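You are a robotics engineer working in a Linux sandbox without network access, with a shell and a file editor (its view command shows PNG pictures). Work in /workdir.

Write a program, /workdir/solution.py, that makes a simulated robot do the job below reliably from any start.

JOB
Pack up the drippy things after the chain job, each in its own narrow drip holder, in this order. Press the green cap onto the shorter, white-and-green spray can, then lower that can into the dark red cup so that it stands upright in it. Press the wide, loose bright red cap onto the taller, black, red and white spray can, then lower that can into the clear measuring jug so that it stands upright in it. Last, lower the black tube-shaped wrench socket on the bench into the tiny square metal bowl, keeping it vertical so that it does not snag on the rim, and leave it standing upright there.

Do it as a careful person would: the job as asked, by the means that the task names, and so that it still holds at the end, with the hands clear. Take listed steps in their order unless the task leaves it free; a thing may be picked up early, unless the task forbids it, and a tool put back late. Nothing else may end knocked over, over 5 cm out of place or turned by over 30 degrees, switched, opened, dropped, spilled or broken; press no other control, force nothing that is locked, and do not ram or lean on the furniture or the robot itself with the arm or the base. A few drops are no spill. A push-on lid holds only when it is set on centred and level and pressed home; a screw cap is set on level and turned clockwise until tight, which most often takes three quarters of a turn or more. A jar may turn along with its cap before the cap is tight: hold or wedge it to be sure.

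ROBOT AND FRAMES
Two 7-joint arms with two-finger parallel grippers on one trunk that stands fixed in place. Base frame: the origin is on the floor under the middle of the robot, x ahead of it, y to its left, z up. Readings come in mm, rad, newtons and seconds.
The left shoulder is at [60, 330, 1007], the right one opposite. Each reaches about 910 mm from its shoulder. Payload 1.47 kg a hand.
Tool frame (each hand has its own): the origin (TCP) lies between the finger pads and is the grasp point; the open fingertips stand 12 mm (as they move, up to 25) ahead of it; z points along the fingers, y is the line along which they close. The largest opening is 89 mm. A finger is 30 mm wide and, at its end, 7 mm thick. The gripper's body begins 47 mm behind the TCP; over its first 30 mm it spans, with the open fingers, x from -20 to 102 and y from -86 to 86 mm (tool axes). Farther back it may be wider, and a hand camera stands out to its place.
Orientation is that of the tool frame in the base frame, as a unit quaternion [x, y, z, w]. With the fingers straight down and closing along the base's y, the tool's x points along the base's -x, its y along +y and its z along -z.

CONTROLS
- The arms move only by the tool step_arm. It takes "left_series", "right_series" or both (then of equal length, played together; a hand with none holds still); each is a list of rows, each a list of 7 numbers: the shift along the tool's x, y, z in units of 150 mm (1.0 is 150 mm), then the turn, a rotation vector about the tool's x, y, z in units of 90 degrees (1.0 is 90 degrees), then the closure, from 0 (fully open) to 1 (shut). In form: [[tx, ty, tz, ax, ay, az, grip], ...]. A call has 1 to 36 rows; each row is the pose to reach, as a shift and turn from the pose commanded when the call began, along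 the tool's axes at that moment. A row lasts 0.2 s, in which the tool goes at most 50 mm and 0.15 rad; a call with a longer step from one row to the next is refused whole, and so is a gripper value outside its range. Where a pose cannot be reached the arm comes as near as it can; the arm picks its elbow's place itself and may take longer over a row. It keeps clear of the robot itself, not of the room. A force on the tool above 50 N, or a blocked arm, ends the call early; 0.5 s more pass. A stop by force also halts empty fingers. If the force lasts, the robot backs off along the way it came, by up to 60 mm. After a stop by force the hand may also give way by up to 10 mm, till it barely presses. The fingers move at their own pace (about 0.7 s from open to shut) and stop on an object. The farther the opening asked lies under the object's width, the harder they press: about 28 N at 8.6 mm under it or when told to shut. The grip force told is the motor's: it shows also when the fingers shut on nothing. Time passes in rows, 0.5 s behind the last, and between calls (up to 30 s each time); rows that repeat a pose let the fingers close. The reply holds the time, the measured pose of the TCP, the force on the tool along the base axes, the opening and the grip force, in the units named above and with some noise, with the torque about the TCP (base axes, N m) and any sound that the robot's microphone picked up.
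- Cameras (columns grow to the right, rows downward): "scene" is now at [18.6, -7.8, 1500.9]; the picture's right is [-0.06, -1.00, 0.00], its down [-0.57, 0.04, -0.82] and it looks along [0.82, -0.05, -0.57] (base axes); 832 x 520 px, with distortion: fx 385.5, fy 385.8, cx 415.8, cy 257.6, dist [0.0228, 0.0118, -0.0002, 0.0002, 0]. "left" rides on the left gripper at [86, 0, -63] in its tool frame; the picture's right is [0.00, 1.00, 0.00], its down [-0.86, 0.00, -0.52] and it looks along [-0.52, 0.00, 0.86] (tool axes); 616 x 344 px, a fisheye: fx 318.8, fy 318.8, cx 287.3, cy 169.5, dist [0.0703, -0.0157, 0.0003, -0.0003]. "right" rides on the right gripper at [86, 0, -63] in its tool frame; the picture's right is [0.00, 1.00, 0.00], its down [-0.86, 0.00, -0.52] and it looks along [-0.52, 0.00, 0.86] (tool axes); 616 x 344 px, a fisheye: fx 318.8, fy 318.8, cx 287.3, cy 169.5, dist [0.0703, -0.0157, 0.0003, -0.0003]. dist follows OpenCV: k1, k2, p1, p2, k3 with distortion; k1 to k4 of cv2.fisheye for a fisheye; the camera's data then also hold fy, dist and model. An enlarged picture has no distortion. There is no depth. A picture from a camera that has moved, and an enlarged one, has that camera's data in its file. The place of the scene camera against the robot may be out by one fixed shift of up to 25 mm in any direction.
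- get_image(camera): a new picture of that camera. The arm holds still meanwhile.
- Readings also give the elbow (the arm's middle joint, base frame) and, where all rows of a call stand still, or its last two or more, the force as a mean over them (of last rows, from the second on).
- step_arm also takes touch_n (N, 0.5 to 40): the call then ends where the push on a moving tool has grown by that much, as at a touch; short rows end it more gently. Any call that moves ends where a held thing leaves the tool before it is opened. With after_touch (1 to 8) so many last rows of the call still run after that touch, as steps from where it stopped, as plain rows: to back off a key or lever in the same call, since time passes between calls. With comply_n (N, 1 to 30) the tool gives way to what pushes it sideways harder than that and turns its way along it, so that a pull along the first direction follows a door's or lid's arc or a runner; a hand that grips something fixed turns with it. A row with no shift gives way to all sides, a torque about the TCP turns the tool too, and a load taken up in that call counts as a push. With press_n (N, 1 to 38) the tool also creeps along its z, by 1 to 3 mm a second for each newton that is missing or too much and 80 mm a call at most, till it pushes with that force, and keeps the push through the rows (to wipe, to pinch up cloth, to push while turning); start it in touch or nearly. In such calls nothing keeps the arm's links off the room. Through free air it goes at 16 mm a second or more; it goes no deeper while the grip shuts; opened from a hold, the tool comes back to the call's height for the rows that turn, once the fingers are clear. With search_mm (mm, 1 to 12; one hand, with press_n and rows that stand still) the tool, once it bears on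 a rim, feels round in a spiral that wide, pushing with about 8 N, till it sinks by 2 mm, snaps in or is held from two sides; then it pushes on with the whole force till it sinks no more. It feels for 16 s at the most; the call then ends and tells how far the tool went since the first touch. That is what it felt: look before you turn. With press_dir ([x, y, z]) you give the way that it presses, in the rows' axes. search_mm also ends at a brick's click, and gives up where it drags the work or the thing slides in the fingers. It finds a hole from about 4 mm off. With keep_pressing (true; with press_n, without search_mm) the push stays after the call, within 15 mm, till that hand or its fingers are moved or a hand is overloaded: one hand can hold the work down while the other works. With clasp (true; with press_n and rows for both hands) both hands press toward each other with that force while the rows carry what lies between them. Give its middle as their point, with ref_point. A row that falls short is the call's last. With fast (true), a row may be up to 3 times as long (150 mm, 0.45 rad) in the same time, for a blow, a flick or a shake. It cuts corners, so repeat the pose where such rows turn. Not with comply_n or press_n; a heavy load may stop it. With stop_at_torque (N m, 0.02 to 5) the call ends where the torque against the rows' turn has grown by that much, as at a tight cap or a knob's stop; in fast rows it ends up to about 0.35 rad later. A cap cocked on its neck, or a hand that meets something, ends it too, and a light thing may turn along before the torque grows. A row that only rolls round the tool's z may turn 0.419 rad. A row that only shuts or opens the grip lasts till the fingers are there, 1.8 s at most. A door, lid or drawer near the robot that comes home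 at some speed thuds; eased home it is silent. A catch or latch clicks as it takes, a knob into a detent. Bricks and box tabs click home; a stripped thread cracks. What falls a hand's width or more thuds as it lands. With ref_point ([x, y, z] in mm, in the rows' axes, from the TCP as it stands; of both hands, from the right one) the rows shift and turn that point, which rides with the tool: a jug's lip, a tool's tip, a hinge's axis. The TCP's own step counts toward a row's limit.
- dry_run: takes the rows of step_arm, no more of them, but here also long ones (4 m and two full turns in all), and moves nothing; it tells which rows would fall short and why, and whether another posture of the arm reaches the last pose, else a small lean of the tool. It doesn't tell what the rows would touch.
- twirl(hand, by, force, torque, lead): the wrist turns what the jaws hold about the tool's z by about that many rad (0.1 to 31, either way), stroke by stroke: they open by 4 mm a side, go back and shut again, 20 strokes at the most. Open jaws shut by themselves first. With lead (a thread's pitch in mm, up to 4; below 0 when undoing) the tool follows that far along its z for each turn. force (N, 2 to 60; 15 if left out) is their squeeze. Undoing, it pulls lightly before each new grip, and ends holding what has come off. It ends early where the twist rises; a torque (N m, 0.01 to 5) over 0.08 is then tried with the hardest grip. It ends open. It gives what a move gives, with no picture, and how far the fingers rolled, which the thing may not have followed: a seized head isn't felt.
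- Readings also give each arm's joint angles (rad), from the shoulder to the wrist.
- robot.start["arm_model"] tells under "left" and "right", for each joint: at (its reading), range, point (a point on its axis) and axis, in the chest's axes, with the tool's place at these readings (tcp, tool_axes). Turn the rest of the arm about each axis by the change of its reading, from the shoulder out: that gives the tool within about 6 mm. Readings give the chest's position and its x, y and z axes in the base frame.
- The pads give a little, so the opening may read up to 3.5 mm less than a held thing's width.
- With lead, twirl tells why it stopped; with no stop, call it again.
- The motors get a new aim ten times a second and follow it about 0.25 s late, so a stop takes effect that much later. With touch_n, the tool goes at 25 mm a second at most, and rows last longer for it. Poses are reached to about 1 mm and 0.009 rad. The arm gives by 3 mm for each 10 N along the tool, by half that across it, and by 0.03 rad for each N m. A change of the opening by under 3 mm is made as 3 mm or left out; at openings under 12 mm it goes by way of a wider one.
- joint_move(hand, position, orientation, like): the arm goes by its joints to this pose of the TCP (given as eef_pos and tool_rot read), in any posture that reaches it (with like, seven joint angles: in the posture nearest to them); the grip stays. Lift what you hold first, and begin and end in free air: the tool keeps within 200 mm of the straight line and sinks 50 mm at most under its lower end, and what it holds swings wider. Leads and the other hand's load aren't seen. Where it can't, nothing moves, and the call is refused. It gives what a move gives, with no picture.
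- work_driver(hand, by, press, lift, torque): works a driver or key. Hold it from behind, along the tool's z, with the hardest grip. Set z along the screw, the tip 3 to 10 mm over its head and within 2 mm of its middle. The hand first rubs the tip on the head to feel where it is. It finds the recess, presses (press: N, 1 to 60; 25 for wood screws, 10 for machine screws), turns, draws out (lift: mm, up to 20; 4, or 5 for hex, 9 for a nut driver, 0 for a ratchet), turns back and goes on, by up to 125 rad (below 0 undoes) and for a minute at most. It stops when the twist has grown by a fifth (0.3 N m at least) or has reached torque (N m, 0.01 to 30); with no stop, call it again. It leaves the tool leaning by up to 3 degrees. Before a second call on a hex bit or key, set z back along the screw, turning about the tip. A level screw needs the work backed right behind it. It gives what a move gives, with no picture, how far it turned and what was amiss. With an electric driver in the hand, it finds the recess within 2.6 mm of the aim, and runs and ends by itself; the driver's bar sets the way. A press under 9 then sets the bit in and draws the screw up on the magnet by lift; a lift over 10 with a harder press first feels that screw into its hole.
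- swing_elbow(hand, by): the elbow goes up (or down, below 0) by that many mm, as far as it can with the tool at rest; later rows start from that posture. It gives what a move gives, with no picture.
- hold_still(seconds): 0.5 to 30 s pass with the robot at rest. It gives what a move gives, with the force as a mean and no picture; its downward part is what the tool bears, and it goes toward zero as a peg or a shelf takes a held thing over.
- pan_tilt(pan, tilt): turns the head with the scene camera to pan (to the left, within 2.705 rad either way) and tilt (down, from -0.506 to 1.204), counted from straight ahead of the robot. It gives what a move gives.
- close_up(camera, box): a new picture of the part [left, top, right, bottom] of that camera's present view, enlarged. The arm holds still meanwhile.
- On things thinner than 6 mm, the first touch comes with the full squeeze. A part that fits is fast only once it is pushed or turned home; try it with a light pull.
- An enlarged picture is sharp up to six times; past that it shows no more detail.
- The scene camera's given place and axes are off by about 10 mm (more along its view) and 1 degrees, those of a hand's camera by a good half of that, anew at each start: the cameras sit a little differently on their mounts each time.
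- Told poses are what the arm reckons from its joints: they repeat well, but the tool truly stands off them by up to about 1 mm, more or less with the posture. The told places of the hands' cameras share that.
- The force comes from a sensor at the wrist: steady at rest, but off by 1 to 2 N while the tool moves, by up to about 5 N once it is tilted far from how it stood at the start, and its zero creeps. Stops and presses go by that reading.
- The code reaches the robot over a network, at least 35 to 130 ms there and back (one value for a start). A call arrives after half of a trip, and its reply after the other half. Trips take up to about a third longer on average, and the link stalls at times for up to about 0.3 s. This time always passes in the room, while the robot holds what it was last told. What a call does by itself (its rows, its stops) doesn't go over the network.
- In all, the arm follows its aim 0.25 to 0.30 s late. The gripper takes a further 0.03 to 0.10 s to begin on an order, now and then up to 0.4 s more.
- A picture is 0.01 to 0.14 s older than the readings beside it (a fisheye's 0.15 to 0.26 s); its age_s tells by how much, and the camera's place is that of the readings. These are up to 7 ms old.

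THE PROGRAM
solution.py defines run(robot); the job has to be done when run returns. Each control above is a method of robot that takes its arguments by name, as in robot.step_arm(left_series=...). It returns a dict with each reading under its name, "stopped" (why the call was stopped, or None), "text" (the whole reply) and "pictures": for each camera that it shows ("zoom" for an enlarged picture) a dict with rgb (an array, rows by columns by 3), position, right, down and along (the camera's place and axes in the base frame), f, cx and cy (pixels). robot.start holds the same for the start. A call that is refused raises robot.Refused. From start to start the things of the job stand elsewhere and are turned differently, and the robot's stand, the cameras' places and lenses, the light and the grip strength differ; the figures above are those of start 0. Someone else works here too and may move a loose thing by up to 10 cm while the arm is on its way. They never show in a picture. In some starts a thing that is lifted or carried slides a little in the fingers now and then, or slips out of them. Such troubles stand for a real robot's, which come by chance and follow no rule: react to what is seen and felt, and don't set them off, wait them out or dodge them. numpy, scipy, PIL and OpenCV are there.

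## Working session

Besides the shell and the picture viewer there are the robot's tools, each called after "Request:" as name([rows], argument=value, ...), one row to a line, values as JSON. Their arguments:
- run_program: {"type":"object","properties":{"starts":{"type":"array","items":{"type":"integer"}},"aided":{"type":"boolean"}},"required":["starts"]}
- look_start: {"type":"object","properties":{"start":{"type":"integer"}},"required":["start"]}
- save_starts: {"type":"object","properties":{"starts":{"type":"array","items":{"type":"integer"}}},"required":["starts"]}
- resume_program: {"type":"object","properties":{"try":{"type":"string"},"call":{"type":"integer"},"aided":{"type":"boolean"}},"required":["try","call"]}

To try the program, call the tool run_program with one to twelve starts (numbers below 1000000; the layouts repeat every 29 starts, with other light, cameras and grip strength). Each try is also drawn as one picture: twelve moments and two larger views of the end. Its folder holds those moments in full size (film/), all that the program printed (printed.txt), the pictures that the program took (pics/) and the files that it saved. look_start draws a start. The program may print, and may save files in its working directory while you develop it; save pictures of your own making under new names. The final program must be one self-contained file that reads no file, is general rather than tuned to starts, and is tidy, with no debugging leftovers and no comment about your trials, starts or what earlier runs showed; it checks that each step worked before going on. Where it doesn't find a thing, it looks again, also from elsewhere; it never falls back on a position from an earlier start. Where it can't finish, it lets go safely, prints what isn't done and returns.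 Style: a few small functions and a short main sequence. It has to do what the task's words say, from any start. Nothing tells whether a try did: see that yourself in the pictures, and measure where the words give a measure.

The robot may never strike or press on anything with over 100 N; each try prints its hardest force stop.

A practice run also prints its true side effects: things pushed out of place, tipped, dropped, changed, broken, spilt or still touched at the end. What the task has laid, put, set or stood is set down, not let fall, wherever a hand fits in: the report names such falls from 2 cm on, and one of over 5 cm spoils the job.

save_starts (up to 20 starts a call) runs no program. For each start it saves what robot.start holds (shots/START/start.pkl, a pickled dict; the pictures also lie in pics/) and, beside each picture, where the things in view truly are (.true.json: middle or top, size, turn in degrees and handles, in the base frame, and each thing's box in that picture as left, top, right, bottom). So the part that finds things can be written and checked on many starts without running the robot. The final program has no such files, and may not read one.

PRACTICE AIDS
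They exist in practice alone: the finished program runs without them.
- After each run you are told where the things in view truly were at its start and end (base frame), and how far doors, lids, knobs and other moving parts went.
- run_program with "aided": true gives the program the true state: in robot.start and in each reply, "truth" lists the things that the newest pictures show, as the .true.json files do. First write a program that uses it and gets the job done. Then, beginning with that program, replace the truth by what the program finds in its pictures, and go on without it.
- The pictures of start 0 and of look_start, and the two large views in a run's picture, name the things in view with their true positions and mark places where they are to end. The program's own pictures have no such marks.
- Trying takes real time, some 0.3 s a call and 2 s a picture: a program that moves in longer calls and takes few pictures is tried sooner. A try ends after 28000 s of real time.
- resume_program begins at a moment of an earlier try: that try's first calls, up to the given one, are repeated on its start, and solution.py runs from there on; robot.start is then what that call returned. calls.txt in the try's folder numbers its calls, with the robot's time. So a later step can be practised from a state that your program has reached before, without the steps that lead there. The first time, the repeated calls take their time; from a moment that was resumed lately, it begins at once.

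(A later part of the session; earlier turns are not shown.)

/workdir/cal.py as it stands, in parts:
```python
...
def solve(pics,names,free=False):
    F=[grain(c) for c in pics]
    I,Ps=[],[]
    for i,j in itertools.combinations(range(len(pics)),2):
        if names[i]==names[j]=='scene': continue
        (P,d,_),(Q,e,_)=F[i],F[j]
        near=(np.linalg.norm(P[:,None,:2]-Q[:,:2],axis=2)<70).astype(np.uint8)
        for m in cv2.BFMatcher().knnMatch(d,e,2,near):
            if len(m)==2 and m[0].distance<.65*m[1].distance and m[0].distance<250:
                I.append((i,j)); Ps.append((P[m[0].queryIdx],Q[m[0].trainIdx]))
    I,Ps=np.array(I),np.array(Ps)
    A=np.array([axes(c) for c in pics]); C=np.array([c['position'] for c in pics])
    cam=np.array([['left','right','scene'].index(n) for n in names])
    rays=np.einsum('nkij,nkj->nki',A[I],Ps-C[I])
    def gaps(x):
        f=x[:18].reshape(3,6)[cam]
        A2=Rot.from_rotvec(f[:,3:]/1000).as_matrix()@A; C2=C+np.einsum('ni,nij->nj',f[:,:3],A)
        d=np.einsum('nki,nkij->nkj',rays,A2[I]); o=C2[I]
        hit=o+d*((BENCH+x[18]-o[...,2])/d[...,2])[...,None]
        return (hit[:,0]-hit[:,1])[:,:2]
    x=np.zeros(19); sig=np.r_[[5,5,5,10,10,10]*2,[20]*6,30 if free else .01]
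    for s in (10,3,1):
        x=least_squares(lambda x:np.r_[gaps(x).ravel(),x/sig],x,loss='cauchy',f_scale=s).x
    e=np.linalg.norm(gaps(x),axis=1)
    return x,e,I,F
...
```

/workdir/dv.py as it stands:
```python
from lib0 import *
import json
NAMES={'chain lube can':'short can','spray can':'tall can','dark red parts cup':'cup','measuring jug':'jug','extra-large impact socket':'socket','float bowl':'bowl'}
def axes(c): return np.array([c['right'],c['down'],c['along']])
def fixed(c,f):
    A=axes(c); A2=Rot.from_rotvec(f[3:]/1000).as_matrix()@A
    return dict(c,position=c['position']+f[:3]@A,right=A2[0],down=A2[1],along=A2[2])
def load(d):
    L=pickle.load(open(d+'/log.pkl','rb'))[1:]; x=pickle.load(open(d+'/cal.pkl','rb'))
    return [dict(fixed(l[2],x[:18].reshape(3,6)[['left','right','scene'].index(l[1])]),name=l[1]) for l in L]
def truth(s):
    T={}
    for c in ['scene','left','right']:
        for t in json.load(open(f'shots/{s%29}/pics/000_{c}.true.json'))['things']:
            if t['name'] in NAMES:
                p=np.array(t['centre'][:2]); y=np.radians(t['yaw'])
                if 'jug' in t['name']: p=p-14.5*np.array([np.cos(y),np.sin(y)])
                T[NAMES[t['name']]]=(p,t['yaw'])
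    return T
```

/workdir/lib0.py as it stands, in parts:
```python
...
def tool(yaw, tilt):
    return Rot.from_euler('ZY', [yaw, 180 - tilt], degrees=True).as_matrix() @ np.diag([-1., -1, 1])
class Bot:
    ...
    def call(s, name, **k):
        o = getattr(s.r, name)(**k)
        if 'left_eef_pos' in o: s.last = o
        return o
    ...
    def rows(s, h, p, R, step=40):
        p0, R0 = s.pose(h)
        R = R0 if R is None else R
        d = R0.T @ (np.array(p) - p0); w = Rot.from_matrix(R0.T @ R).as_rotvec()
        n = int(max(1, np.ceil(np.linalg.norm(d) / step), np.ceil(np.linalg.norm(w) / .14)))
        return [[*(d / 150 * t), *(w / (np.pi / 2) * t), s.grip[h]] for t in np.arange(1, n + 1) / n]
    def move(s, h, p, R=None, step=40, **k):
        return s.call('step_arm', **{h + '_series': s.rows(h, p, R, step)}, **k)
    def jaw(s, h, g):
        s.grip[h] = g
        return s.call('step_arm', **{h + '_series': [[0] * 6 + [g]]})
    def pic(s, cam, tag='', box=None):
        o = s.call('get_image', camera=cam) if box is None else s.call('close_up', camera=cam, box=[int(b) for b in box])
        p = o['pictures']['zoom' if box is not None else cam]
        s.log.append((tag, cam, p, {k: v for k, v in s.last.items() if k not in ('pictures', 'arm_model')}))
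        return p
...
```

```bash
cd /workdir; mkdir -p src; cat > src/a_head.py <<'E'
"""Cap two spray cans, then stand them and a wrench socket in their drip holders.

Lengths are in mm, forces in N. A pose is a 4 x 4 matrix in the base frame; a thing's
own frame has its origin in the middle of its foot and z along its axis.
"""
import itertools
from dataclasses import dataclass, field

import cv2
import numpy as np
from scipy import ndimage
from scipy.optimize import least_squares
from scipy.spatial.transform import Rotation

BENCH = 820.0                      # height of the bench top
AREA = (400, 1000, -700, 700)      # x and y range in which things are looked for
UP = np.array([0.0, 0.0, 1.0])
SIDES = {"left": 1, "right": -1}


class Trouble(Exception):
    """A step did not go as expected."""


# ---------------------------------------------------------------- poses

def pose(position=(0, 0, 0), rotvec=(0, 0, 0)):
    matrix = np.eye(4)
    matrix[:3, :3] = Rotation.from_rotvec(rotvec).as_matrix()
    matrix[:3, 3] = position
    return matrix


def apply(matrix, points):
    return np.asarray(points) @ matrix[:3, :3].T + matrix[:3, 3]


def raised(matrix, height):
    return pose(height * UP) @ matrix


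def rotvec(matrix):
    return Rotation.from_matrix(matrix[:3, :3]).as_rotvec()


def tool_pose(position, yaw, lean):
    """Fingers down, leaning by `lean` degrees toward the heading `yaw`, camera on top."""
    matrix = pose(position)
    matrix[:3, :3] = Rotation.from_euler("ZYX", [yaw, -lean, 180], degrees=True).as_matrix()
    return matrix


E
cat > src/b_things.py <<'E'
# ---------------------------------------------------------------- the things

@dataclass(eq=False)
class Thing:
    name: str
    profile: list           # (height, radius, whether an edge shows there), from the foot up
    colour: str             # how it stands out from the wood ...
    cue: tuple              # ... within this (height, radius)
    squareness: float = 2.0
    pose: np.ndarray = field(default_factory=pose)

    @property
    def height(self):
        return max(ring[0] for ring in self.profile)

    @property
    def radius(self):
        return max(ring[1] for ring in self.profile)

    @property
    def foot(self):
        return self.pose[:3, 3]


def can_profile(seam):
    return [(0, 31, 0), (3, 32.6, 1), (seam - 3.5, 32.6, 1), (seam + 1, 32, 0), (seam + 11, 25, 0),
            (seam + 17, 16.3, 1), (seam + 19, 13, 1), (seam + 19, 7.5, 0), (seam + 30.5, 7.3, 1)]


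def cap_profile(height):
    return [(0, 33, 1), (height - 3, 32.8, 0), (height - 0.8, 31.8, 0), (height, 29.5, 0)]


def make_things():
    things = [
        Thing("green cap", cap_profile(45.6), "green", (30, 33)),
        Thing("red cap", cap_profile(51), "red", (33, 33)),
        Thing("cup", [(0.5, 40.5, 1), (44.5, 45.2, 1), (44.5, 42.3, 1)], "crimson", (30, 44)),
        Thing("tall can", can_profile(148.5), "grey", (158, 26)),
        Thing("short can", can_profile(130.5), "grey", (140, 26)),
        Thing("socket", [(0, 14, 1), (40, 14, 1)], "black", (24, 14)),
        Thing("bowl", [(0.5, 19, 1), (23.5, 20.5, 1), (23.5, 17.5, 1)], "dull", (15, 23), 6.0),
        Thing("jug", [(2, 49, 1), (145, 59, 1)], "clear", (145, 59)),
    ]
    return {thing.name: thing for thing in things}


def mesh(thing):
    """Rings of surface points from the middle of the foot to that of the top, and which are edges."""
    corners = [(thing.profile[0][0], 0.1, 0), *thing.profile, (thing.profile[-1][0], 0.1, 0)]
    rings = []
    for low, high in zip(corners, corners[1:]):
        steps = int(abs(high[0] - low[0]) // 4) + 1
        rings += [(*np.add(low[:2], np.subtract(high[:2], low[:2]) * i / steps), low[2] and not i)
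                  for i in range(steps)]
    z, radius, edge = np.array(rings + corners[-1:], float).T
    angle = np.linspace(0, 2 * np.pi, 48, endpoint=False)
    around = np.stack([np.cos(angle), np.sin(angle), 0 * angle], 1)
    around /= np.linalg.norm(around, thing.squareness, axis=1, keepdims=True)
    return radius[:, None, None] * around + z[:, None, None] * UP, edge > 0


def outline(thing, eye):
    """Points and directions of the edges that a thing shows to a camera at `eye`."""
    points, edge = mesh(thing)
    points = apply(thing.pose, points)
    around, along = np.roll(points, -1, 1) - points, np.diff(points, axis=0)
    normal = np.cross(around[1:] + around[:-1], along)
    front = np.sum(normal * (eye - points[1:] - around[1:] / 2), 2) > 0
    below, above = front[:-1], front[1:]
    rim = edge[1:-1, None] & (below | above | (thing.colour == "clear")) | (below != above)
    side = front != np.roll(front, 1, 1)
    middles = [(points + around / 2)[1:-1][rim], (points[:-1] + along / 2)[side]]
    return np.vstack(middles), np.vstack([around[1:-1][rim], along[side]])


E
cat > src/c_vision.py <<'E'
# ---------------------------------------------------------------- seeing

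class View:
    """A picture with its camera's pose, and a mask of what the robot hides in it."""

    def __init__(self, camera, picture):
        self.camera, self.data = camera, picture
        self.image = np.log(picture["rgb"].astype(np.float32) + 8)
        self.free = np.ones(self.image.shape[:2], np.float32)
        self.pose = pose(picture["position"])
        self.pose[:3, :3] = np.transpose([picture["right"], picture["down"], picture["along"]])

    @property
    def eye(self):
        return self.pose[:3, 3]

    def project(self, points):
        local = (points - self.eye) @ self.pose[:3, :3]
        depth, off = local[..., 2], np.hypot(local[..., 0], local[..., 1]) + 1e-9
        if self.data.get("model") == "fisheye":
            ray, terms = np.arctan2(off, depth), self.data["dist"]
        else:
            ray, terms = off / np.maximum(depth, 1), self.data.get("dist", [])[:2]
        ray = ray * np.polyval([*terms[::-1], 1], np.minimum(ray ** 2, 3))
        focal = self.data["f"], self.data.get("fy", self.data["f"])
        return local[..., :2] * (ray / off)[..., None] * focal + (self.data["cx"], self.data["cy"])

    def scale(self, points):
        """Pixels per mm at these points."""
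        return self.data["f"] / np.linalg.norm(points - self.eye, axis=-1)

    def read(self, image, pixels):
        """Values of an image at a 2-d array of pixels, and whether each is in plain sight."""
        pixels = np.clip(pixels, -9, 9000).astype(np.float32)
        return (cv2.remap(image, pixels, None, cv2.INTER_LINEAR, borderMode=cv2.BORDER_REPLICATE),
                cv2.remap(self.free, pixels, None, cv2.INTER_NEAREST) > 0)


def level_grid(height, step):
    x, y = np.mgrid[AREA[0]:AREA[1]:step, AREA[2]:AREA[3]:step]
    return np.dstack([x, y, np.full(x.shape, BENCH + height)])


def tint(image):
    """Redness, yellowness and brightness of a log image."""
    return np.dstack([image[..., 0] - image[..., 1], image[..., 1] - image[..., 2], image.max(2)])


def grain_marks(view):
    """Features of the wood grain: their places on the bench, and their descriptors."""
    flat, seen = view.read(view.image, view.project(level_grid(0, 1)))
    colour = tint(cv2.GaussianBlur(flat, (0, 0), 2))
    wood = seen & (colour[..., :2].min(2) > 0.07) & (colour[..., 2] > 4)
    grain = cv2.GaussianBlur(flat.mean(2), (0, 0), 1.2) - cv2.GaussianBlur(flat.mean(2), (0, 0), 8)
    marks, descriptors = cv2.SIFT_create(1200, contrastThreshold=0.02, edgeThreshold=8).detectAndCompute(
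        np.clip(128 + 900 * grain, 0, 255).astype(np.uint8), cv2.erode(np.uint8(wood), np.ones((15, 15))))
    return np.reshape([(AREA[0] + m.pt[1], AREA[2] + m.pt[0], BENCH) for m in marks], (-1, 3)), descriptors


def calibrate(views):
    """How each camera truly sits on its mount, found by making the wood grain agree between views."""
    marks, pairs, places = [grain_marks(view) for view in views], [], []
    for (i, (here, mine)), (j, (there, theirs)) in itertools.combinations(enumerate(marks), 2):
        if min(len(here), len(there)) > 1 and {views[i].camera, views[j].camera} != {"scene"}:
            near = np.uint8(np.abs(here[:, None] - there).max(2) < 70)
            for found in cv2.BFMatcher().knnMatch(mine, theirs, 2, near):
                if len(found) == 2 and found[0].distance < min(250, 0.65 * found[1].distance):
                    pairs.append((i, j))
                    places.append((here[found[0].queryIdx], there[found[0].trainIdx]))
    if len(pairs) < 200:
        raise Trouble("the cameras could not be calibrated")
    cameras, pairs = [*SIDES, "scene"], np.array(pairs)
    told = np.array([view.pose for view in views])[pairs]
    rays = np.einsum("nkij,nki->nkj", told[..., :3, :3], places - told[..., :3, 3])

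    def mounts(x):
        return {camera: pose(row[:3], row[3:] / 1000) for camera, row in zip(cameras, x.reshape(3, 6))}

    def misses(x):
        mount = mounts(x)
        true = np.array([view.pose @ mount[view.camera] for view in views])[pairs]
        way, eye = np.einsum("nkij,nkj->nki", true[..., :3, :3], rays), true[..., :3, 3]
        hit = eye[..., :2] + way[..., :2] * (BENCH - eye[..., 2:]) / way[..., 2:]
        return np.r_[np.ravel(hit[:, 0] - hit[:, 1]), x / 10]

    x = np.zeros(18)
    for slack in (10, 3, 1):
        x = least_squares(misses, x, loss="cauchy", f_scale=slack, ftol=1e-5).x
    return mounts(x)


def edge_strength(view, thing, offsets):
    """Along a thing's outline: the points, how edgy the picture is at offsets (mm) across
    them, and by how many mm across they move for a shift along each base axis."""
    points, ways = outline(thing, view.eye)
    pixels, scale = view.project(points), view.scale(points)
    across = (view.project(points + 0.1 * ways) - pixels) @ [[0, 1], [-1, 0]]
    across /= np.linalg.norm(across, axis=1, keepdims=True) + 1e-9
    blurred = cv2.GaussianBlur(view.image, (0, 0), max(0.7, 0.4 * scale.mean()))
    strips, seen = view.read(blurred, pixels[:, None] + offsets[:, None] * (across * scale[:, None])[:, None])
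    seen = seen[:, np.abs(offsets) < 3].all(1)
    slope = np.linalg.norm(np.gradient(strips, offsets, axis=1), axis=2)
    floor = 0.03 if thing.colour == "clear" else 0.08
    strength = (slope / (ndimage.maximum_filter1d(slope, 13, axis=1) + floor)) ** 2
    moves = np.stack([np.sum((view.project(points + step) - pixels) * across, 1) for step in np.eye(3)], 1)
    return points[seen], strength[seen], (moves / scale[:, None])[seen]


def fit(thing, views, freedoms, reach=4.0):
    """Move a thing's pose till its outline lies on the pictures' edges; tell how well it does.

    Each freedom is a likely (shift, turn about the thing's middle) in base axes."""
    offsets, freedoms = np.arange(-14, 14.1, 0.25), np.array(freedoms, float)
    for blurs in (np.geomspace(reach, 1.2, 30), np.geomspace(1.2, 0.5, 30)):
        points, strength, moves = map(np.vstack, zip(*[edge_strength(view, thing, offsets) for view in views]))
        if len(points) < 20:
            return 0.0
        middle = apply(thing.pose, thing.height / 2 * UP)
        gains = np.hstack([moves, np.cross(points - middle, moves)]) @ freedoms.T
        amount = np.zeros(len(freedoms))
        for blur in blurs:
            gaps = offsets - (gains @ amount)[:, None]
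            weights = strength * np.exp(-0.5 * (gaps / blur) ** 2) / (10 * blur)
            stiffness = gains.T * weights.sum(1) @ gains + np.eye(len(amount))
            amount += 1.7 * np.linalg.solve(stiffness, gains.T @ (weights * gaps).sum(1) - amount)
        shift, turn = np.split(amount @ freedoms, 2)
        thing.pose = pose(middle + shift, turn) @ pose(-middle) @ thing.pose
    return float(strength[np.abs(gaps) < 0.7].mean() - strength[np.abs(gaps) > 2].mean())


def colour_evidence(view, colour, wood):
    """How much each pixel has the named colour (0 to 1), judged against that of the wood."""
    image = cv2.GaussianBlur(view.image, (0, 0), 1)
    if colour == "clear":
        slope = np.hypot(*np.gradient(image.mean(2)))
        return slope / (slope + 3 * np.median(slope))
    red, yellow, bright = (tint(image) - wood).transpose(2, 0, 1)
    dull = np.minimum(-red - yellow - 0.14, 0.15 - np.abs(red + 0.12))
    margin = {"green": -red - 0.3,
              "red": np.minimum(red / 3 - 0.25, yellow + 0.22),
              "crimson": np.minimum(red - 0.2, -yellow - 0.2),
              "grey": np.minimum(-red - yellow - 0.25, 0.15 - np.abs(red + 0.2)),
              "black": np.minimum(dull, -bright / 3 - 0.17),
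              "dull": dull}[colour]
    return np.clip(0.5 + 8 * margin, 0, 1).astype(np.float32)


def likely_places(thing, views, wood, count=4):
    """Places where a patch of the thing's colour and size shows in all views, best first."""
    (height, radius), step = thing.cue, 3
    grid = level_grid(height, step)
    total, weight = np.zeros(grid.shape[:2]), np.full(grid.shape[:2], 0.3)
    for view in views:
        evidence, seen = view.read(colour_evidence(view, thing.colour, wood[view.camera]), view.project(grid))
        trust = seen * (2 if view.camera == "scene" else 1)
        total, weight = total + trust * evidence, weight + trust
    beyond = step * np.hypot(*np.mgrid[-26:27, -26:27]) - radius
    inside = np.abs(beyond) < 2 if thing.colour == "clear" else beyond < 0
    outside = (beyond > 3) & (beyond < 15)
    match = cv2.filter2D(total / weight, -1, inside / inside.sum() - outside / outside.sum())
    peaks = np.argwhere(match == ndimage.maximum_filter(match, 11))
    peaks = sorted(map(tuple, peaks), key=lambda peak: -match[peak])[:count]
    return [(grid[peak] - height * UP, match[peak]) for peak in peaks]


E
cat > t_find.py <<'E'
import pickle,glob,time,sys,os
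exec(''.join(open('src/'+f).read() for f in ('a_head.py','b_things.py','c_vision.py')))
from dv import truth
np.set_printoptions(precision=2,suppress=True,linewidth=200)
FLAT=[(20,0,0,0,0,0),(0,20,0,0,0,0),(0,0,0,0,0,.5)]
def views_of(d):
    L=pickle.load(open(d+'/log.pkl','rb'))[1:]
    V=[View(l[1],l[2]) for l in L]
    for v in V:
        if v.camera!='scene':
            cv2.fillPoly(v.free,[np.array([[120,215],[175,215],[190,290],[160,344],[55,344]]),np.array([[420,215],[480,215],[550,344],[435,344],[400,290]])],0)
    if not os.path.exists(d+'/mounts.pkl'):
        t=time.time(); pickle.dump(calibrate(V),open(d+'/mounts.pkl','wb')); print('cal',time.time()-t)
    M=pickle.load(open(d+'/mounts.pkl','rb'))
    for v in V: v.pose=v.pose@M[v.camera]
    wood={}
    for c in M:
        S=[]
        for v in V:
            if v.camera==c:
                a,seen=v.read(v.image,v.project(level_grid(0,10)[5:35])); S.append(tint(a)[seen])
        wood[c]=np.median(np.vstack(S),0)
    return V,wood
def truth2(s):
    T=truth(s); sh={11:(-50,-50),14:(0,-50)}.get(s,(0,0))
    T['red cap']=(np.array([590,-370])+sh,0); T['green cap']=(np.array([600,350])+sh,0); return T
if __name__=='__main__':
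  R={}
  for d in sorted(glob.glob('runs/006*')):
    s=int(d.split('start')[1]); T=truth2(s); V,wood=views_of(d); t=time.time()
    for n,th in make_things().items():
        C=[]
        for p,m in likely_places(th,V,wood):
            th.pose=pose(p); sc=fit(th,V,FLAT); e=th.foot[:2]-T[n][0]
            C.append((np.linalg.norm(e)<8,m,sc,e,np.linalg.norm(p[:2]-T[n][0])))
        g=[c for c in C if c[0]]; b=max([c for c in C if not c[0]],key=lambda c:c[1]*c[2])
        R.setdefault(n,[]).append(f"{s:3d} "+(f"cue {g[0][1]:.2f} fit {g[0][2]:.2f} e0 {g[0][4]:.0f} err {g[0][3].round(1)}" if g else 'MISS')+f" | false {b[1]:.2f} {b[2]:.2f} {b[3].round(0)}")
  print(time.time()-t)
  for n,r in R.items(): print(n); print('\n'.join(a.ljust(80)+b for a,b in zip(r[::2],r[1::2])))
E
python3 t_find.py | grep -v ^cal
```

```text
5.1135313510894775
green cap
  1 cue 0.65 fit 0.17 e0 3 err [-0.8  1.9] | false 0.11 0.04 [ -79. -167.]       11 cue 0.67 fit 0.16 e0 2 err [-1.5  1.2] | false 0.27 0.03 [-164.  408.]
 13 cue 0.64 fit 0.17 e0 1 err [-0.3 -0.2] | false 0.17 0.04 [ 186. -474.]       14 cue 0.62 fit 0.18 e0 2 err [0.1 1.4] | false 0.16 0.04 [ 187. -472.]
  2 cue 0.64 fit 0.17 e0 3 err [-0.4  1.4] | false 0.15 0.03 [ 198. -474.]        3 MISS | false 0.66 0.14 [50.  1.]
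  4 cue 0.64 fit 0.16 e0 3 err [-0.6  1.1] | false 0.13 0.03 [-131. -242.]        5 cue 0.65 fit 0.17 e0 1 err [ 0.6 -0.3] | false 0.17 0.03 [ 187. -474.]
  6 cue 0.64 fit 0.17 e0 1 err [-0.5 -0.3] | false 0.16 0.03 [ 186. -473.]        7 MISS | false 0.67 0.16 [49. 51.]
  8 cue 0.66 fit 0.18 e0 3 err [-0.7  1.6] | false 0.27 0.02 [  55. -145.]        9 cue 0.62 fit 0.15 e0 3 err [0.4 0.9] | false 0.17 0.03 [ 186. -473.]
red cap
  1 cue 0.37 fit 0.12 e0 6 err [-0.4  2. ] | false 0.24 0.03 [-144. -260.]       11 cue 0.50 fit 0.21 e0 6 err [-0.7 -0.6] | false 0.16 0.03 [ 459. -235.]
 13 cue 0.51 fit 0.20 e0 8 err [ 0. -1.] | false 0.24 0.04 [-144. -264.]         14 cue 0.47 fit 0.18 e0 11 err [ 0.2 -0.9] | false 0.21 0.06 [-189.  -61.]
  2 cue 0.43 fit 0.18 e0 4 err [-0.6 -0. ] | false 0.25 0.03 [-144. -263.]        3 MISS | false 0.46 0.17 [50. -1.]
  4 cue 0.49 fit 0.20 e0 4 err [-0.5 -0.5] | false 0.24 0.03 [-141. -264.]        5 cue 0.46 fit 0.18 e0 6 err [-0.3 -1.9] | false 0.23 0.04 [-144. -265.]
  6 cue 0.45 fit 0.18 e0 6 err [-0.6 -1. ] | false 0.25 0.03 [-144. -262.]        7 MISS | false 0.36 0.14 [49. 49.]
  8 cue 0.42 fit 0.19 e0 4 err [-0.3 -0.3] | false 0.25 0.03 [185.  66.]          9 cue 0.48 fit 0.18 e0 4 err [0.6 0.3] | false 0.24 0.04 [-189.  -81.]
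cup
  1 cue 0.57 fit 0.23 e0 13 err [-0.4  1.1] | false 0.07 0.04 [-355. -757.]      11 cue 0.56 fit 0.26 e0 1 err [-0.6  0.7] | false 0.05 0.04 [-198. -686.]
 13 cue 0.56 fit 0.22 e0 9 err [-0.3 -0.5] | false 0.06 0.04 [-347. -744.]       14 cue 0.58 fit 0.21 e0 5 err [0.2 0.6] | false 0.07 0.05 [-375. -682.]
  2 cue 0.55 fit 0.23 e0 18 err [-0.8  0.7] | false 0.06 0.02 [-403. -724.]       3 cue 0.59 fit 0.21 e0 22 err [0.  0.8] | false 0.04 0.06 [-402. -754.]
  4 cue 0.56 fit 0.24 e0 18 err [-0.8  0.5] | false 0.08 0.05 [-403. -763.]       5 cue 0.57 fit 0.21 e0 4 err [ 0.3 -1.1] | false 0.05 0.03 [-252. -680.]
  6 cue 0.58 fit 0.24 e0 6 err [-0.4 -0.7] | false 0.05 0.02 [-260. -738.]        7 cue 0.58 fit 0.24 e0 20 err [-0.1  0.3] | false 0.04 0.04 [-389. -810.]
  8 cue 0.60 fit 0.21 e0 4 err [-0.4  0.8] | false 0.05 0.03 [-289. -672.]        9 cue 0.56 fit 0.22 e0 9 err [-0.3  0.4] | false 0.05 0.04 [-365. -724.]
tall can
  1 cue 0.59 fit 0.13 e0 4 err [0.  0.2] | false 0.45 0.02 [-92. 457.]           11 cue 0.56 fit 0.11 e0 4 err [-0.1 -0. ] | false 0.44 0.02 [-71.  60.]
 13 cue 0.56 fit 0.15 e0 7 err [ 0.1 -0.6] | false 0.53 0.01 [ 101. -199.]       14 MISS | false 0.43 0.05 [241. 511.]
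  2 cue 0.51 fit 0.14 e0 6 err [-0.3  1. ] | false 0.44 0.04 [ 15. 658.]          3 cue 0.64 fit 0.11 e0 6 err [ 0.3 -0.1] | false 0.62 0.01 [169. 820.]
  4 cue 0.57 fit 0.14 e0 4 err [-0.2  0.7] | false 0.58 0.03 [220. 885.]          5 cue 0.53 fit 0.13 e0 4 err [-0.2 -0.9] | false 0.50 0.02 [ 135. -110.]
  6 cue 0.44 fit 0.15 e0 9 err [-0.3 -0. ] | false 0.56 0.05 [  76. 1131.]        7 cue 0.65 fit 0.13 e0 4 err [0.5 0.1] | false 0.47 0.04 [383. 359.]
  8 cue 0.39 fit 0.13 e0 7 err [-0.2  0.6] | false 0.42 0.04 [ 74. 922.]          9 cue 0.59 fit 0.12 e0 6 err [ 0.1 -0.3] | false 0.53 0.03 [404. 724.]
short can
  1 cue 0.56 fit 0.15 e0 2 err [-0.3  1.2] | false 0.66 0.08 [  73. -464.]       11 cue 0.67 fit 0.14 e0 3 err [-1.1  0.6] | false 0.65 0.09 [ -71. -688.]
 13 cue 0.65 fit 0.13 e0 4 err [-0.7 -1.2] | false 0.62 0.08 [ 108. -862.]       14 cue 0.60 fit 0.16 e0 3 err [-0.2  0.6] | false 0.46 0.08 [  90. -526.]
  2 cue 0.68 fit 0.16 e0 2 err [-0.4  0.6] | false 0.64 0.08 [ -38. -663.]        3 cue 0.61 fit 0.14 e0 2 err [-0.2  0.5] | false 0.67 0.07 [ -74. -382.]
  4 cue 0.51 fit 0.15 e0 4 err [-0.6  0.8] | false 0.59 0.09 [  41. -341.]        5 cue 0.67 fit 0.14 e0 3 err [-0.  -0.9] | false 0.63 0.08 [  -4. -680.]
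  6 cue 0.64 fit 0.17 e0 5 err [-0.5 -1.4] | false 0.57 0.09 [ -25. -910.]        7 cue 0.62 fit 0.15 e0 1 err [-0.2  0.3] | false 0.66 0.08 [  43. -411.]
  8 cue 0.62 fit 0.15 e0 1 err [-0.7  0.8] | false 0.58 0.09 [   8. -473.]        9 cue 0.64 fit 0.15 e0 4 err [ 0. -0.] | false 0.63 0.09 [ -72. -719.]
socket
  1 cue 0.29 fit 0.17 e0 5 err [-0.1  0.8] | false 0.47 0.05 [150. 463.]         11 cue 0.57 fit 0.23 e0 2 err [-1.   0.4] | false 0.55 0.05 [127. 364.]
 13 cue 0.62 fit 0.28 e0 2 err [ 0.4 -0.5] | false 0.55 0.09 [ -8. 687.]         14 cue 0.48 fit 0.31 e0 1 err [-0.2  0.2] | false 0.57 0.08 [307. 573.]
  2 cue 0.53 fit 0.29 e0 3 err [-0.3  0.6] | false 0.57 0.04 [278. 597.]          3 cue 0.41 fit 0.23 e0 0 err [0.3 0.1] | false 0.43 0.05 [245. 745.]
  4 cue 0.57 fit 0.28 e0 2 err [-0.5  0.5] | false 0.45 0.09 [113. 488.]          5 cue 0.47 fit 0.24 e0 4 err [ 0.6 -0.9] | false 0.55 0.06 [209. 556.]
  6 cue 0.57 fit 0.19 e0 0 err [-0.3 -1.2] | false 0.61 0.04 [117. 354.]          7 cue 0.49 fit 0.30 e0 4 err [0.  0.2] | false 0.36 0.05 [   2. -314.]
  8 cue 0.53 fit 0.29 e0 3 err [-0.3  0.8] | false 0.48 0.04 [192. 452.]          9 cue 0.53 fit 0.30 e0 3 err [0.3 0. ] | false 0.49 0.04 [271. 385.]
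bowl
  1 cue 0.67 fit 0.18 e0 1 err [0. 1.] | false 0.48 0.03 [ 303. -137.]           11 cue 0.58 fit 0.17 e0 1 err [-0.7  0.5] | false 0.67 0.09 [286. 720.]
 13 cue 0.75 fit 0.22 e0 0 err [-0.2 -0.5] | false 0.43 0.04 [ 155. -568.]       14 cue 0.66 fit 0.04 e0 3 err [2.5 0.9] | false 0.66 0.10 [269. 645.]
  2 cue 0.59 fit 0.15 e0 4 err [-0.2  0.7] | false 0.41 0.05 [ -61. -567.]        3 cue 0.43 fit 0.16 e0 6 err [ 0.3 -0. ] | false 0.39 0.04 [253. 247.]
  4 cue 0.71 fit 0.20 e0 1 err [-0.2  1.2] | false 0.59 0.05 [458.  25.]          5 cue 0.67 fit 0.07 e0 2 err [ 0.1 -1.6] | false 0.46 0.04 [ 20. -87.]
  6 cue 0.71 fit 0.19 e0 3 err [-0.3 -1. ] | false 0.63 0.04 [ 406. -251.]        7 cue 0.66 fit 0.20 e0 2 err [0.3 0.2] | false 0.39 0.05 [-62. 628.]
  8 cue 0.66 fit 0.19 e0 2 err [-0.1  0.2] | false 0.61 0.03 [ 402. -176.]        9 cue 0.68 fit 0.21 e0 4 err [0.6 0.4] | false 0.61 0.02 [ 339. -119.]
jug
  1 cue 0.11 fit 0.18 e0 1 err [ 0.4 -0.1] | false 0.12 0.03 [274. 372.]         11 cue 0.13 fit 0.17 e0 1 err [0.4 1.8] | false 0.13 0.02 [376. 366.]
 13 MISS | false 0.10 0.04 [-105.  777.]                                         14 cue 0.11 fit 0.18 e0 1 err [ 1.6 -1.8] | false 0.11 0.03 [-73. 833.]
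  2 MISS | false 0.13 0.04 [342. 397.]                                            3 cue 0.12 fit 0.18 e0 2 err [ 1.1 -1. ] | false 0.11 0.08 [-176.  616.]
  4 cue 0.10 fit 0.16 e0 2 err [ 0.3 -1.1] | false 0.12 0.04 [223. 417.]          5 cue 0.13 fit 0.19 e0 0 err [1.4 0.2] | false 0.12 0.04 [323. 357.]
  6 MISS | false 0.13 0.03 [277. 376.]                                            7 MISS | false 0.10 0.05 [-240. -638.]
  8 MISS | false 0.13 0.04 [347. 409.]                                            9 cue 0.14 fit 0.20 e0 1 err [ 0.9 -1.5] | false 0.13 0.03 [297. 407.]
```

```bash
cd /workdir; cat lib0.py > solution.py; cat >> solution.py <<'E'
def run(robot):
    b = Bot(robot)
    def say(tag, h, o):
        print(tag, o['clock'], o[h+'_eef_pos'], o[h+'_ft_force'], o[h+'_finger_gap'], (o['stopped'] or '')[:40], {k: str(v)[:150] for k, v in o.items() if k not in robot.start and 'allow' not in k and 'mean' not in k and 'stopped' not in k})
    def tr(): print([(t['name'][:5], t['centre'], t['tilt']) for t in b.last['truth'] if 'can' in t['name'] or t['name']=='lid'])
    for h, sg in (('left', 1), ('right', -1)):
        b.call('joint_move', hand=h, position=[400, sg * 560, 1200], orientation=list(Rot.from_matrix(tool(0, 31)).as_quat()), like=[-0.6,-0.55,0,2.05,0.25,1.15,-0.55])
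    b.call('pan_tilt', pan=0, tilt=.8); c = b.pic('scene')
    h = 'left'
    print(b.call('dry_run', left_series=b.rows(h, [560, 520, 900], tool(0, 0))))
    for lean, gs in ((0, (0, .1, .26, .55, .68, 1)), (30, (.26, 1)), (50, (1,))):
        R = tool(0, lean); b.move(h, [600, 520, 900], R)
        for g in gs:
            b.move(h, [600, 520, 860], R); b.jaw(h, g); o = b.move(h, [600, 520, 820], R, step=3, touch_n=3); print(lean, o['left_finger_gap'], o['left_eef_pos'][2] - 820, o['left_ft_force'][2]); b.move(h, [600, 520, 870], R)
    b.jaw(h, 0); b.move(h, [600, 520, 1100], R)
    for h, cap, can, top, lean in (('left', [600, 350, 848], [652, 153], 981, 45), ('right', [590, -370, 850], [671, -512], 999, 30)):
        R = tool(-15 if h == 'left' else 0, lean)
        b.move(h, [cap[0], cap[1], 1100], R); b.move(h, [cap[0], cap[1], 900], R); b.move(h, cap, R, step=15); b.move(h, cap, R)
        b.jaw(h, 1)
        b.move(h, [cap[0], cap[1], 1060], R)
        b.move(h, [*can, 1060], R); b.move(h, [*can, top + 20], R); b.move(h, [can[0] + 2, can[1] - 2, top + 20], R)
        say('touch', h, b.move(h, [can[0] + 2, can[1] - 2, top - 50], R, step=5, touch_n=3)); b.pic(h); tr()
        say('open', h, b.jaw(h, .08)); b.move(h, [*can, top + 75], R); b.pic(h); tr(); b.jaw(h, 1)
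        tip = R @ [-13, 0, 24]
        P = np.array([*can, top + 32]) - tip
        b.move(h, P, R); b.move(h, P, R)
        say('tip', h, b.move(h, P - [0, 0, 30], R, step=4, touch_n=3))
        for f in (15, 25, 38):
            o = b.call('step_arm', **{h + '_series': [[0] * 6 + [1]] * 8}, press_n=f, press_dir=list(R.T @ [0, 0, -1])); say(f'press {f}', h, o); tr()
        say('still', h, b.call('hold_still', seconds=.5))
        say('up', h, b.move(h, P + [0, 0, 40], R, step=10)); b.pic(h); tr()
        b.move(h, [400, 560 if h == 'left' else -560, 1200], tool(0, 31))
E
```

```text
(no output)
```

Request:
run_program(starts=[0], aided=true)

```text
start 0: the program ran to its end; ended at 133 s after 96 calls; force stops 0; side effects: none; picture: runs/007_start0/film.png
truly, at the start (base frame, mm): chain lube can middle [652.0, 153.0, 901.0], turned 60.0 degrees; dark red parts cup middle [795.0, 74.0, 843.0], turned -77.0 degrees; spray can middle [671.0, -512.0, 909.0], turned -25.0 degrees; measuring jug middle [601.0, -143.0, 892.0], turned -105.0 degrees; extra-large impact socket middle [563.0, 190.0, 840.0], turned -53.0 degrees; float bowl middle [651.0, 15.0, 832.0], turned 157.0 degrees
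truly, at the end (base frame, mm): chain lube can middle [654.0, 152.0, 901.0], turned 62.0 degrees; dark red parts cup middle [795.0, 74.0, 843.0], turned -77.0 degrees; spray can middle [672.0, -514.0, 909.0], turned -26.0 degrees; measuring jug middle [601.0, -143.0, 892.0], turned -105.0 degrees; extra-large impact socket middle [563.0, 190.0, 840.0], turned -53.0 degrees; float bowl middle [651.0, 15.0, 832.0], turned 157.0 degrees; lid middle [672.0, -514.0, 993.0], turned 0.0 degrees
truly, parts that move: left workbench drawer slides from 0 (shut) to 545 (open) mm: 0 at the start, 0 to 0 on the way, 0 at the end; right workbench drawer slides from 0 (shut) to 545 (open) mm: 0 at the start, 0 to 0 on the way, 0 at the end
54.0, 152.0, 901.0], 0), ('spray', [671.0, -512.0, 909.0], 0), ('lid', [654.0, 152.0, 974.0], 0), ('lid', [590.0, -370.0, 846.0], 0)]
tip 83.0 [644.3, 155.3, 1024.8] [0.0, -0.4, 0.8] 0.0 stopped in row 6 (left hand): the force  {}
press 15 85.2 [645.0, 155.0, 1023.9] [-2.9, 0.4, 14.5] 0.0  {}
[('chain', [654.0, 152.0, 901.0], 0), ('spray', [671.0, -512.0, 909.0], 0), ('lid', [655.0, 152.0, 973.0], 1), ('lid', [590.0, -370.0, 846.0], 0)]
press 25 87.4 [645.5, 155.2, 1023.2] [-5.2, -0.4, 24.6] 0.0  {'heard': 'snap'}
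[('chain', [655.0, 152.0, 901.0], 1), ('spray', [671.0, -512.0, 909.0], 0), ('lid', [656.0, 152.0, 973.0], 1), ('lid', [590.0, -370.0, 846.0], 0)]
press 38 89.5 [647.1, 155.0, 1023.3] [-7.4, -0.6, 37.1] 0.0  {}
[('chain', [656.0, 152.0, 901.0], 1), ('spray', [671.0, -512.0, 909.0], 0), ('lid', [657.0, 152.0, 973.0], 1), ('lid', [590.0, -370.0, 846.0], 0)]
still 90.6 [647.1, 155.0, 1023.3] [-7.3, -0.6, 37.2] 0.0  {}
up 92.4 [643.0, 154.3, 1055.3] [0.1, -0.2, 0.2] 0.0  {}
[('chain', [654.0, 152.0, 901.0], 0), ('spray', [671.0, -512.0, 909.0], 0), ('lid', [654.0, 152.0, 973.0], 0), ('lid', [590.0, -370.0, 846.0], 0)]
touch 113.8 [672.7, -513.8, 997.7] [0.1, -0.2, 1.0] 66.0 stopped in row 7 (right hand): the force {}
[('chain', [654.0, 152.0, 901.0], 0), ('spray', [672.0, -514.0, 909.0], 0), ('lid', [672.0, -514.0, 994.0], 0)]
open 115.1 [672.7, -513.8, 997.6] [0.2, -0.1, 0.3] 81.8  {}
[('chain', [654.0, 152.0, 901.0], 0), ('spray', [672.0, -514.0, 909.0], 0), ('lid', [672.0, -514.0, 994.0], 0)]
tip 120.6 [670.6, -511.4, 1047.6] [-0.1, -0.2, 0.6] 0.0 stopped in row 5 (right hand): the force {}
press 15 122.8 [670.7, -511.4, 1047.0] [-2.3, 1.1, 14.5] 0.0  {}
[('chain', [654.0, 152.0, 901.0], 0), ('spray', [672.0, -514.0, 909.0], 0), ('lid', [672.0, -514.0, 994.0], 0)]
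press 25 125.0 [671.4, -511.7, 1045.8] [-4.5, 1.8, 25.4] 0.0  {'heard': 'snap'}
[('chain', [654.0, 152.0, 901.0], 0), ('spray', [672.0, -514.0, 909.0], 0), ('lid', [673.0, -514.0, 993.0], 0)]
press 38 127.7 [672.8, -512.8, 1047.0] [-0.3, 0.2, 2.4] 0.0 stopped in row 8 (right hand): the arm w {'stops so far': '1'}
[('chain', [654.0, 152.0, 901.0], 0), ('spray', [674.0, -514.0, 910.0], 1), ('lid', [675.0, -515.0, 993.0], 1)]
still 128.7 [672.9, -512.8, 1047.0] [-0.3, 0.2, 2.9] 0.0  {'stops so far': '1'}
up 130.5 [670.2, -512.3, 1095.9] [0.1, 0.0, -0.1] 0.0  {'stops so far': '1'}
[('chain', [654.0, 152.0, 901.0], 0), ('spray', [672.0, -514.0, 909.0], 0), ('lid', [672.0, -514.0, 993.0], 0)]
```

```bash
cd /workdir; head -24 runs/007_start0/printed.txt | cut -c1-260
```

```text
{'stopped': None, 'text': 'every row is in reach', 'every row is in reach': '', 'truth': [{'name': 'chain lube can', 'centre': [652.0, 153.0, 901.0], 'size': [66.0, 66.0, 162.0], 'yaw': 60.0, 'tilt': 0, 'foot_top_z': [820.0, 981.0]}, {'name': 'dark red parts c
0 88.8 13.399999999999977 0.9
0 79.9 16.5 0.9
0 66.0 20.899999999999977 0.8
0 39.9 25.200000000000045 0.9
0 28.7 25.899999999999977 1.0
0 0.0 25.299999999999955 0.7
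30 66.0 25.899999999999977 1.0
30 0.0 29.5 0.4
50 0.0 28.5 0.5
touch 76.0 [653.9, 150.8, 980.0] [-0.4, 0.3, 0.1] 65.3 stopped in row 6 (left hand): the force  {}
[('chain', [654.0, 151.0, 901.0], 0), ('spray', [671.0, -512.0, 909.0], 0), ('lid', [654.0, 151.0, 975.0], 0), ('lid', [590.0, -370.0, 846.0], 0)]
open 77.0 [653.9, 150.6, 981.3] [-0.1, -0.1, 0.3] 82.5  {}
[('chain', [654.0, 152.0, 901.0], 0), ('spray', [671.0, -512.0, 909.0], 0), ('lid', [654.0, 152.0, 974.0], 0), ('lid', [590.0, -370.0, 846.0], 0)]
tip 83.0 [644.3, 155.3, 1024.8] [0.0, -0.4, 0.8] 0.0 stopped in row 6 (left hand): the force  {}
press 15 85.2 [645.0, 155.0, 1023.9] [-2.9, 0.4, 14.5] 0.0  {}
[('chain', [654.0, 152.0, 901.0], 0), ('spray', [671.0, -512.0, 909.0], 0), ('lid', [655.0, 152.0, 973.0], 1), ('lid', [590.0, -370.0, 846.0], 0)]
press 25 87.4 [645.5, 155.2, 1023.2] [-5.2, -0.4, 24.6] 0.0  {'heard': 'snap'}
[('chain', [655.0, 152.0, 901.0], 1), ('spray', [671.0, -512.0, 909.0], 0), ('lid', [656.0, 152.0, 973.0], 1), ('lid', [590.0, -370.0, 846.0], 0)]
press 38 89.5 [647.1, 155.0, 1023.3] [-7.4, -0.6, 37.1] 0.0  {}
[('chain', [656.0, 152.0, 901.0], 1), ('spray', [671.0, -512.0, 909.0], 0), ('lid', [657.0, 152.0, 973.0], 1), ('lid', [590.0, -370.0, 846.0], 0)]
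still 90.6 [647.1, 155.0, 1023.3] [-7.3, -0.6, 37.2] 0.0  {}
up 92.4 [643.0, 154.3, 1055.3] [0.1, -0.2, 0.2] 0.0  {}
[('chain', [654.0, 152.0, 901.0], 0), ('spray', [671.0, -512.0, 909.0], 0), ('lid', [654.0, 152.0, 973.0], 0), ('lid', [590.0, -370.0, 846.0], 0)]
```

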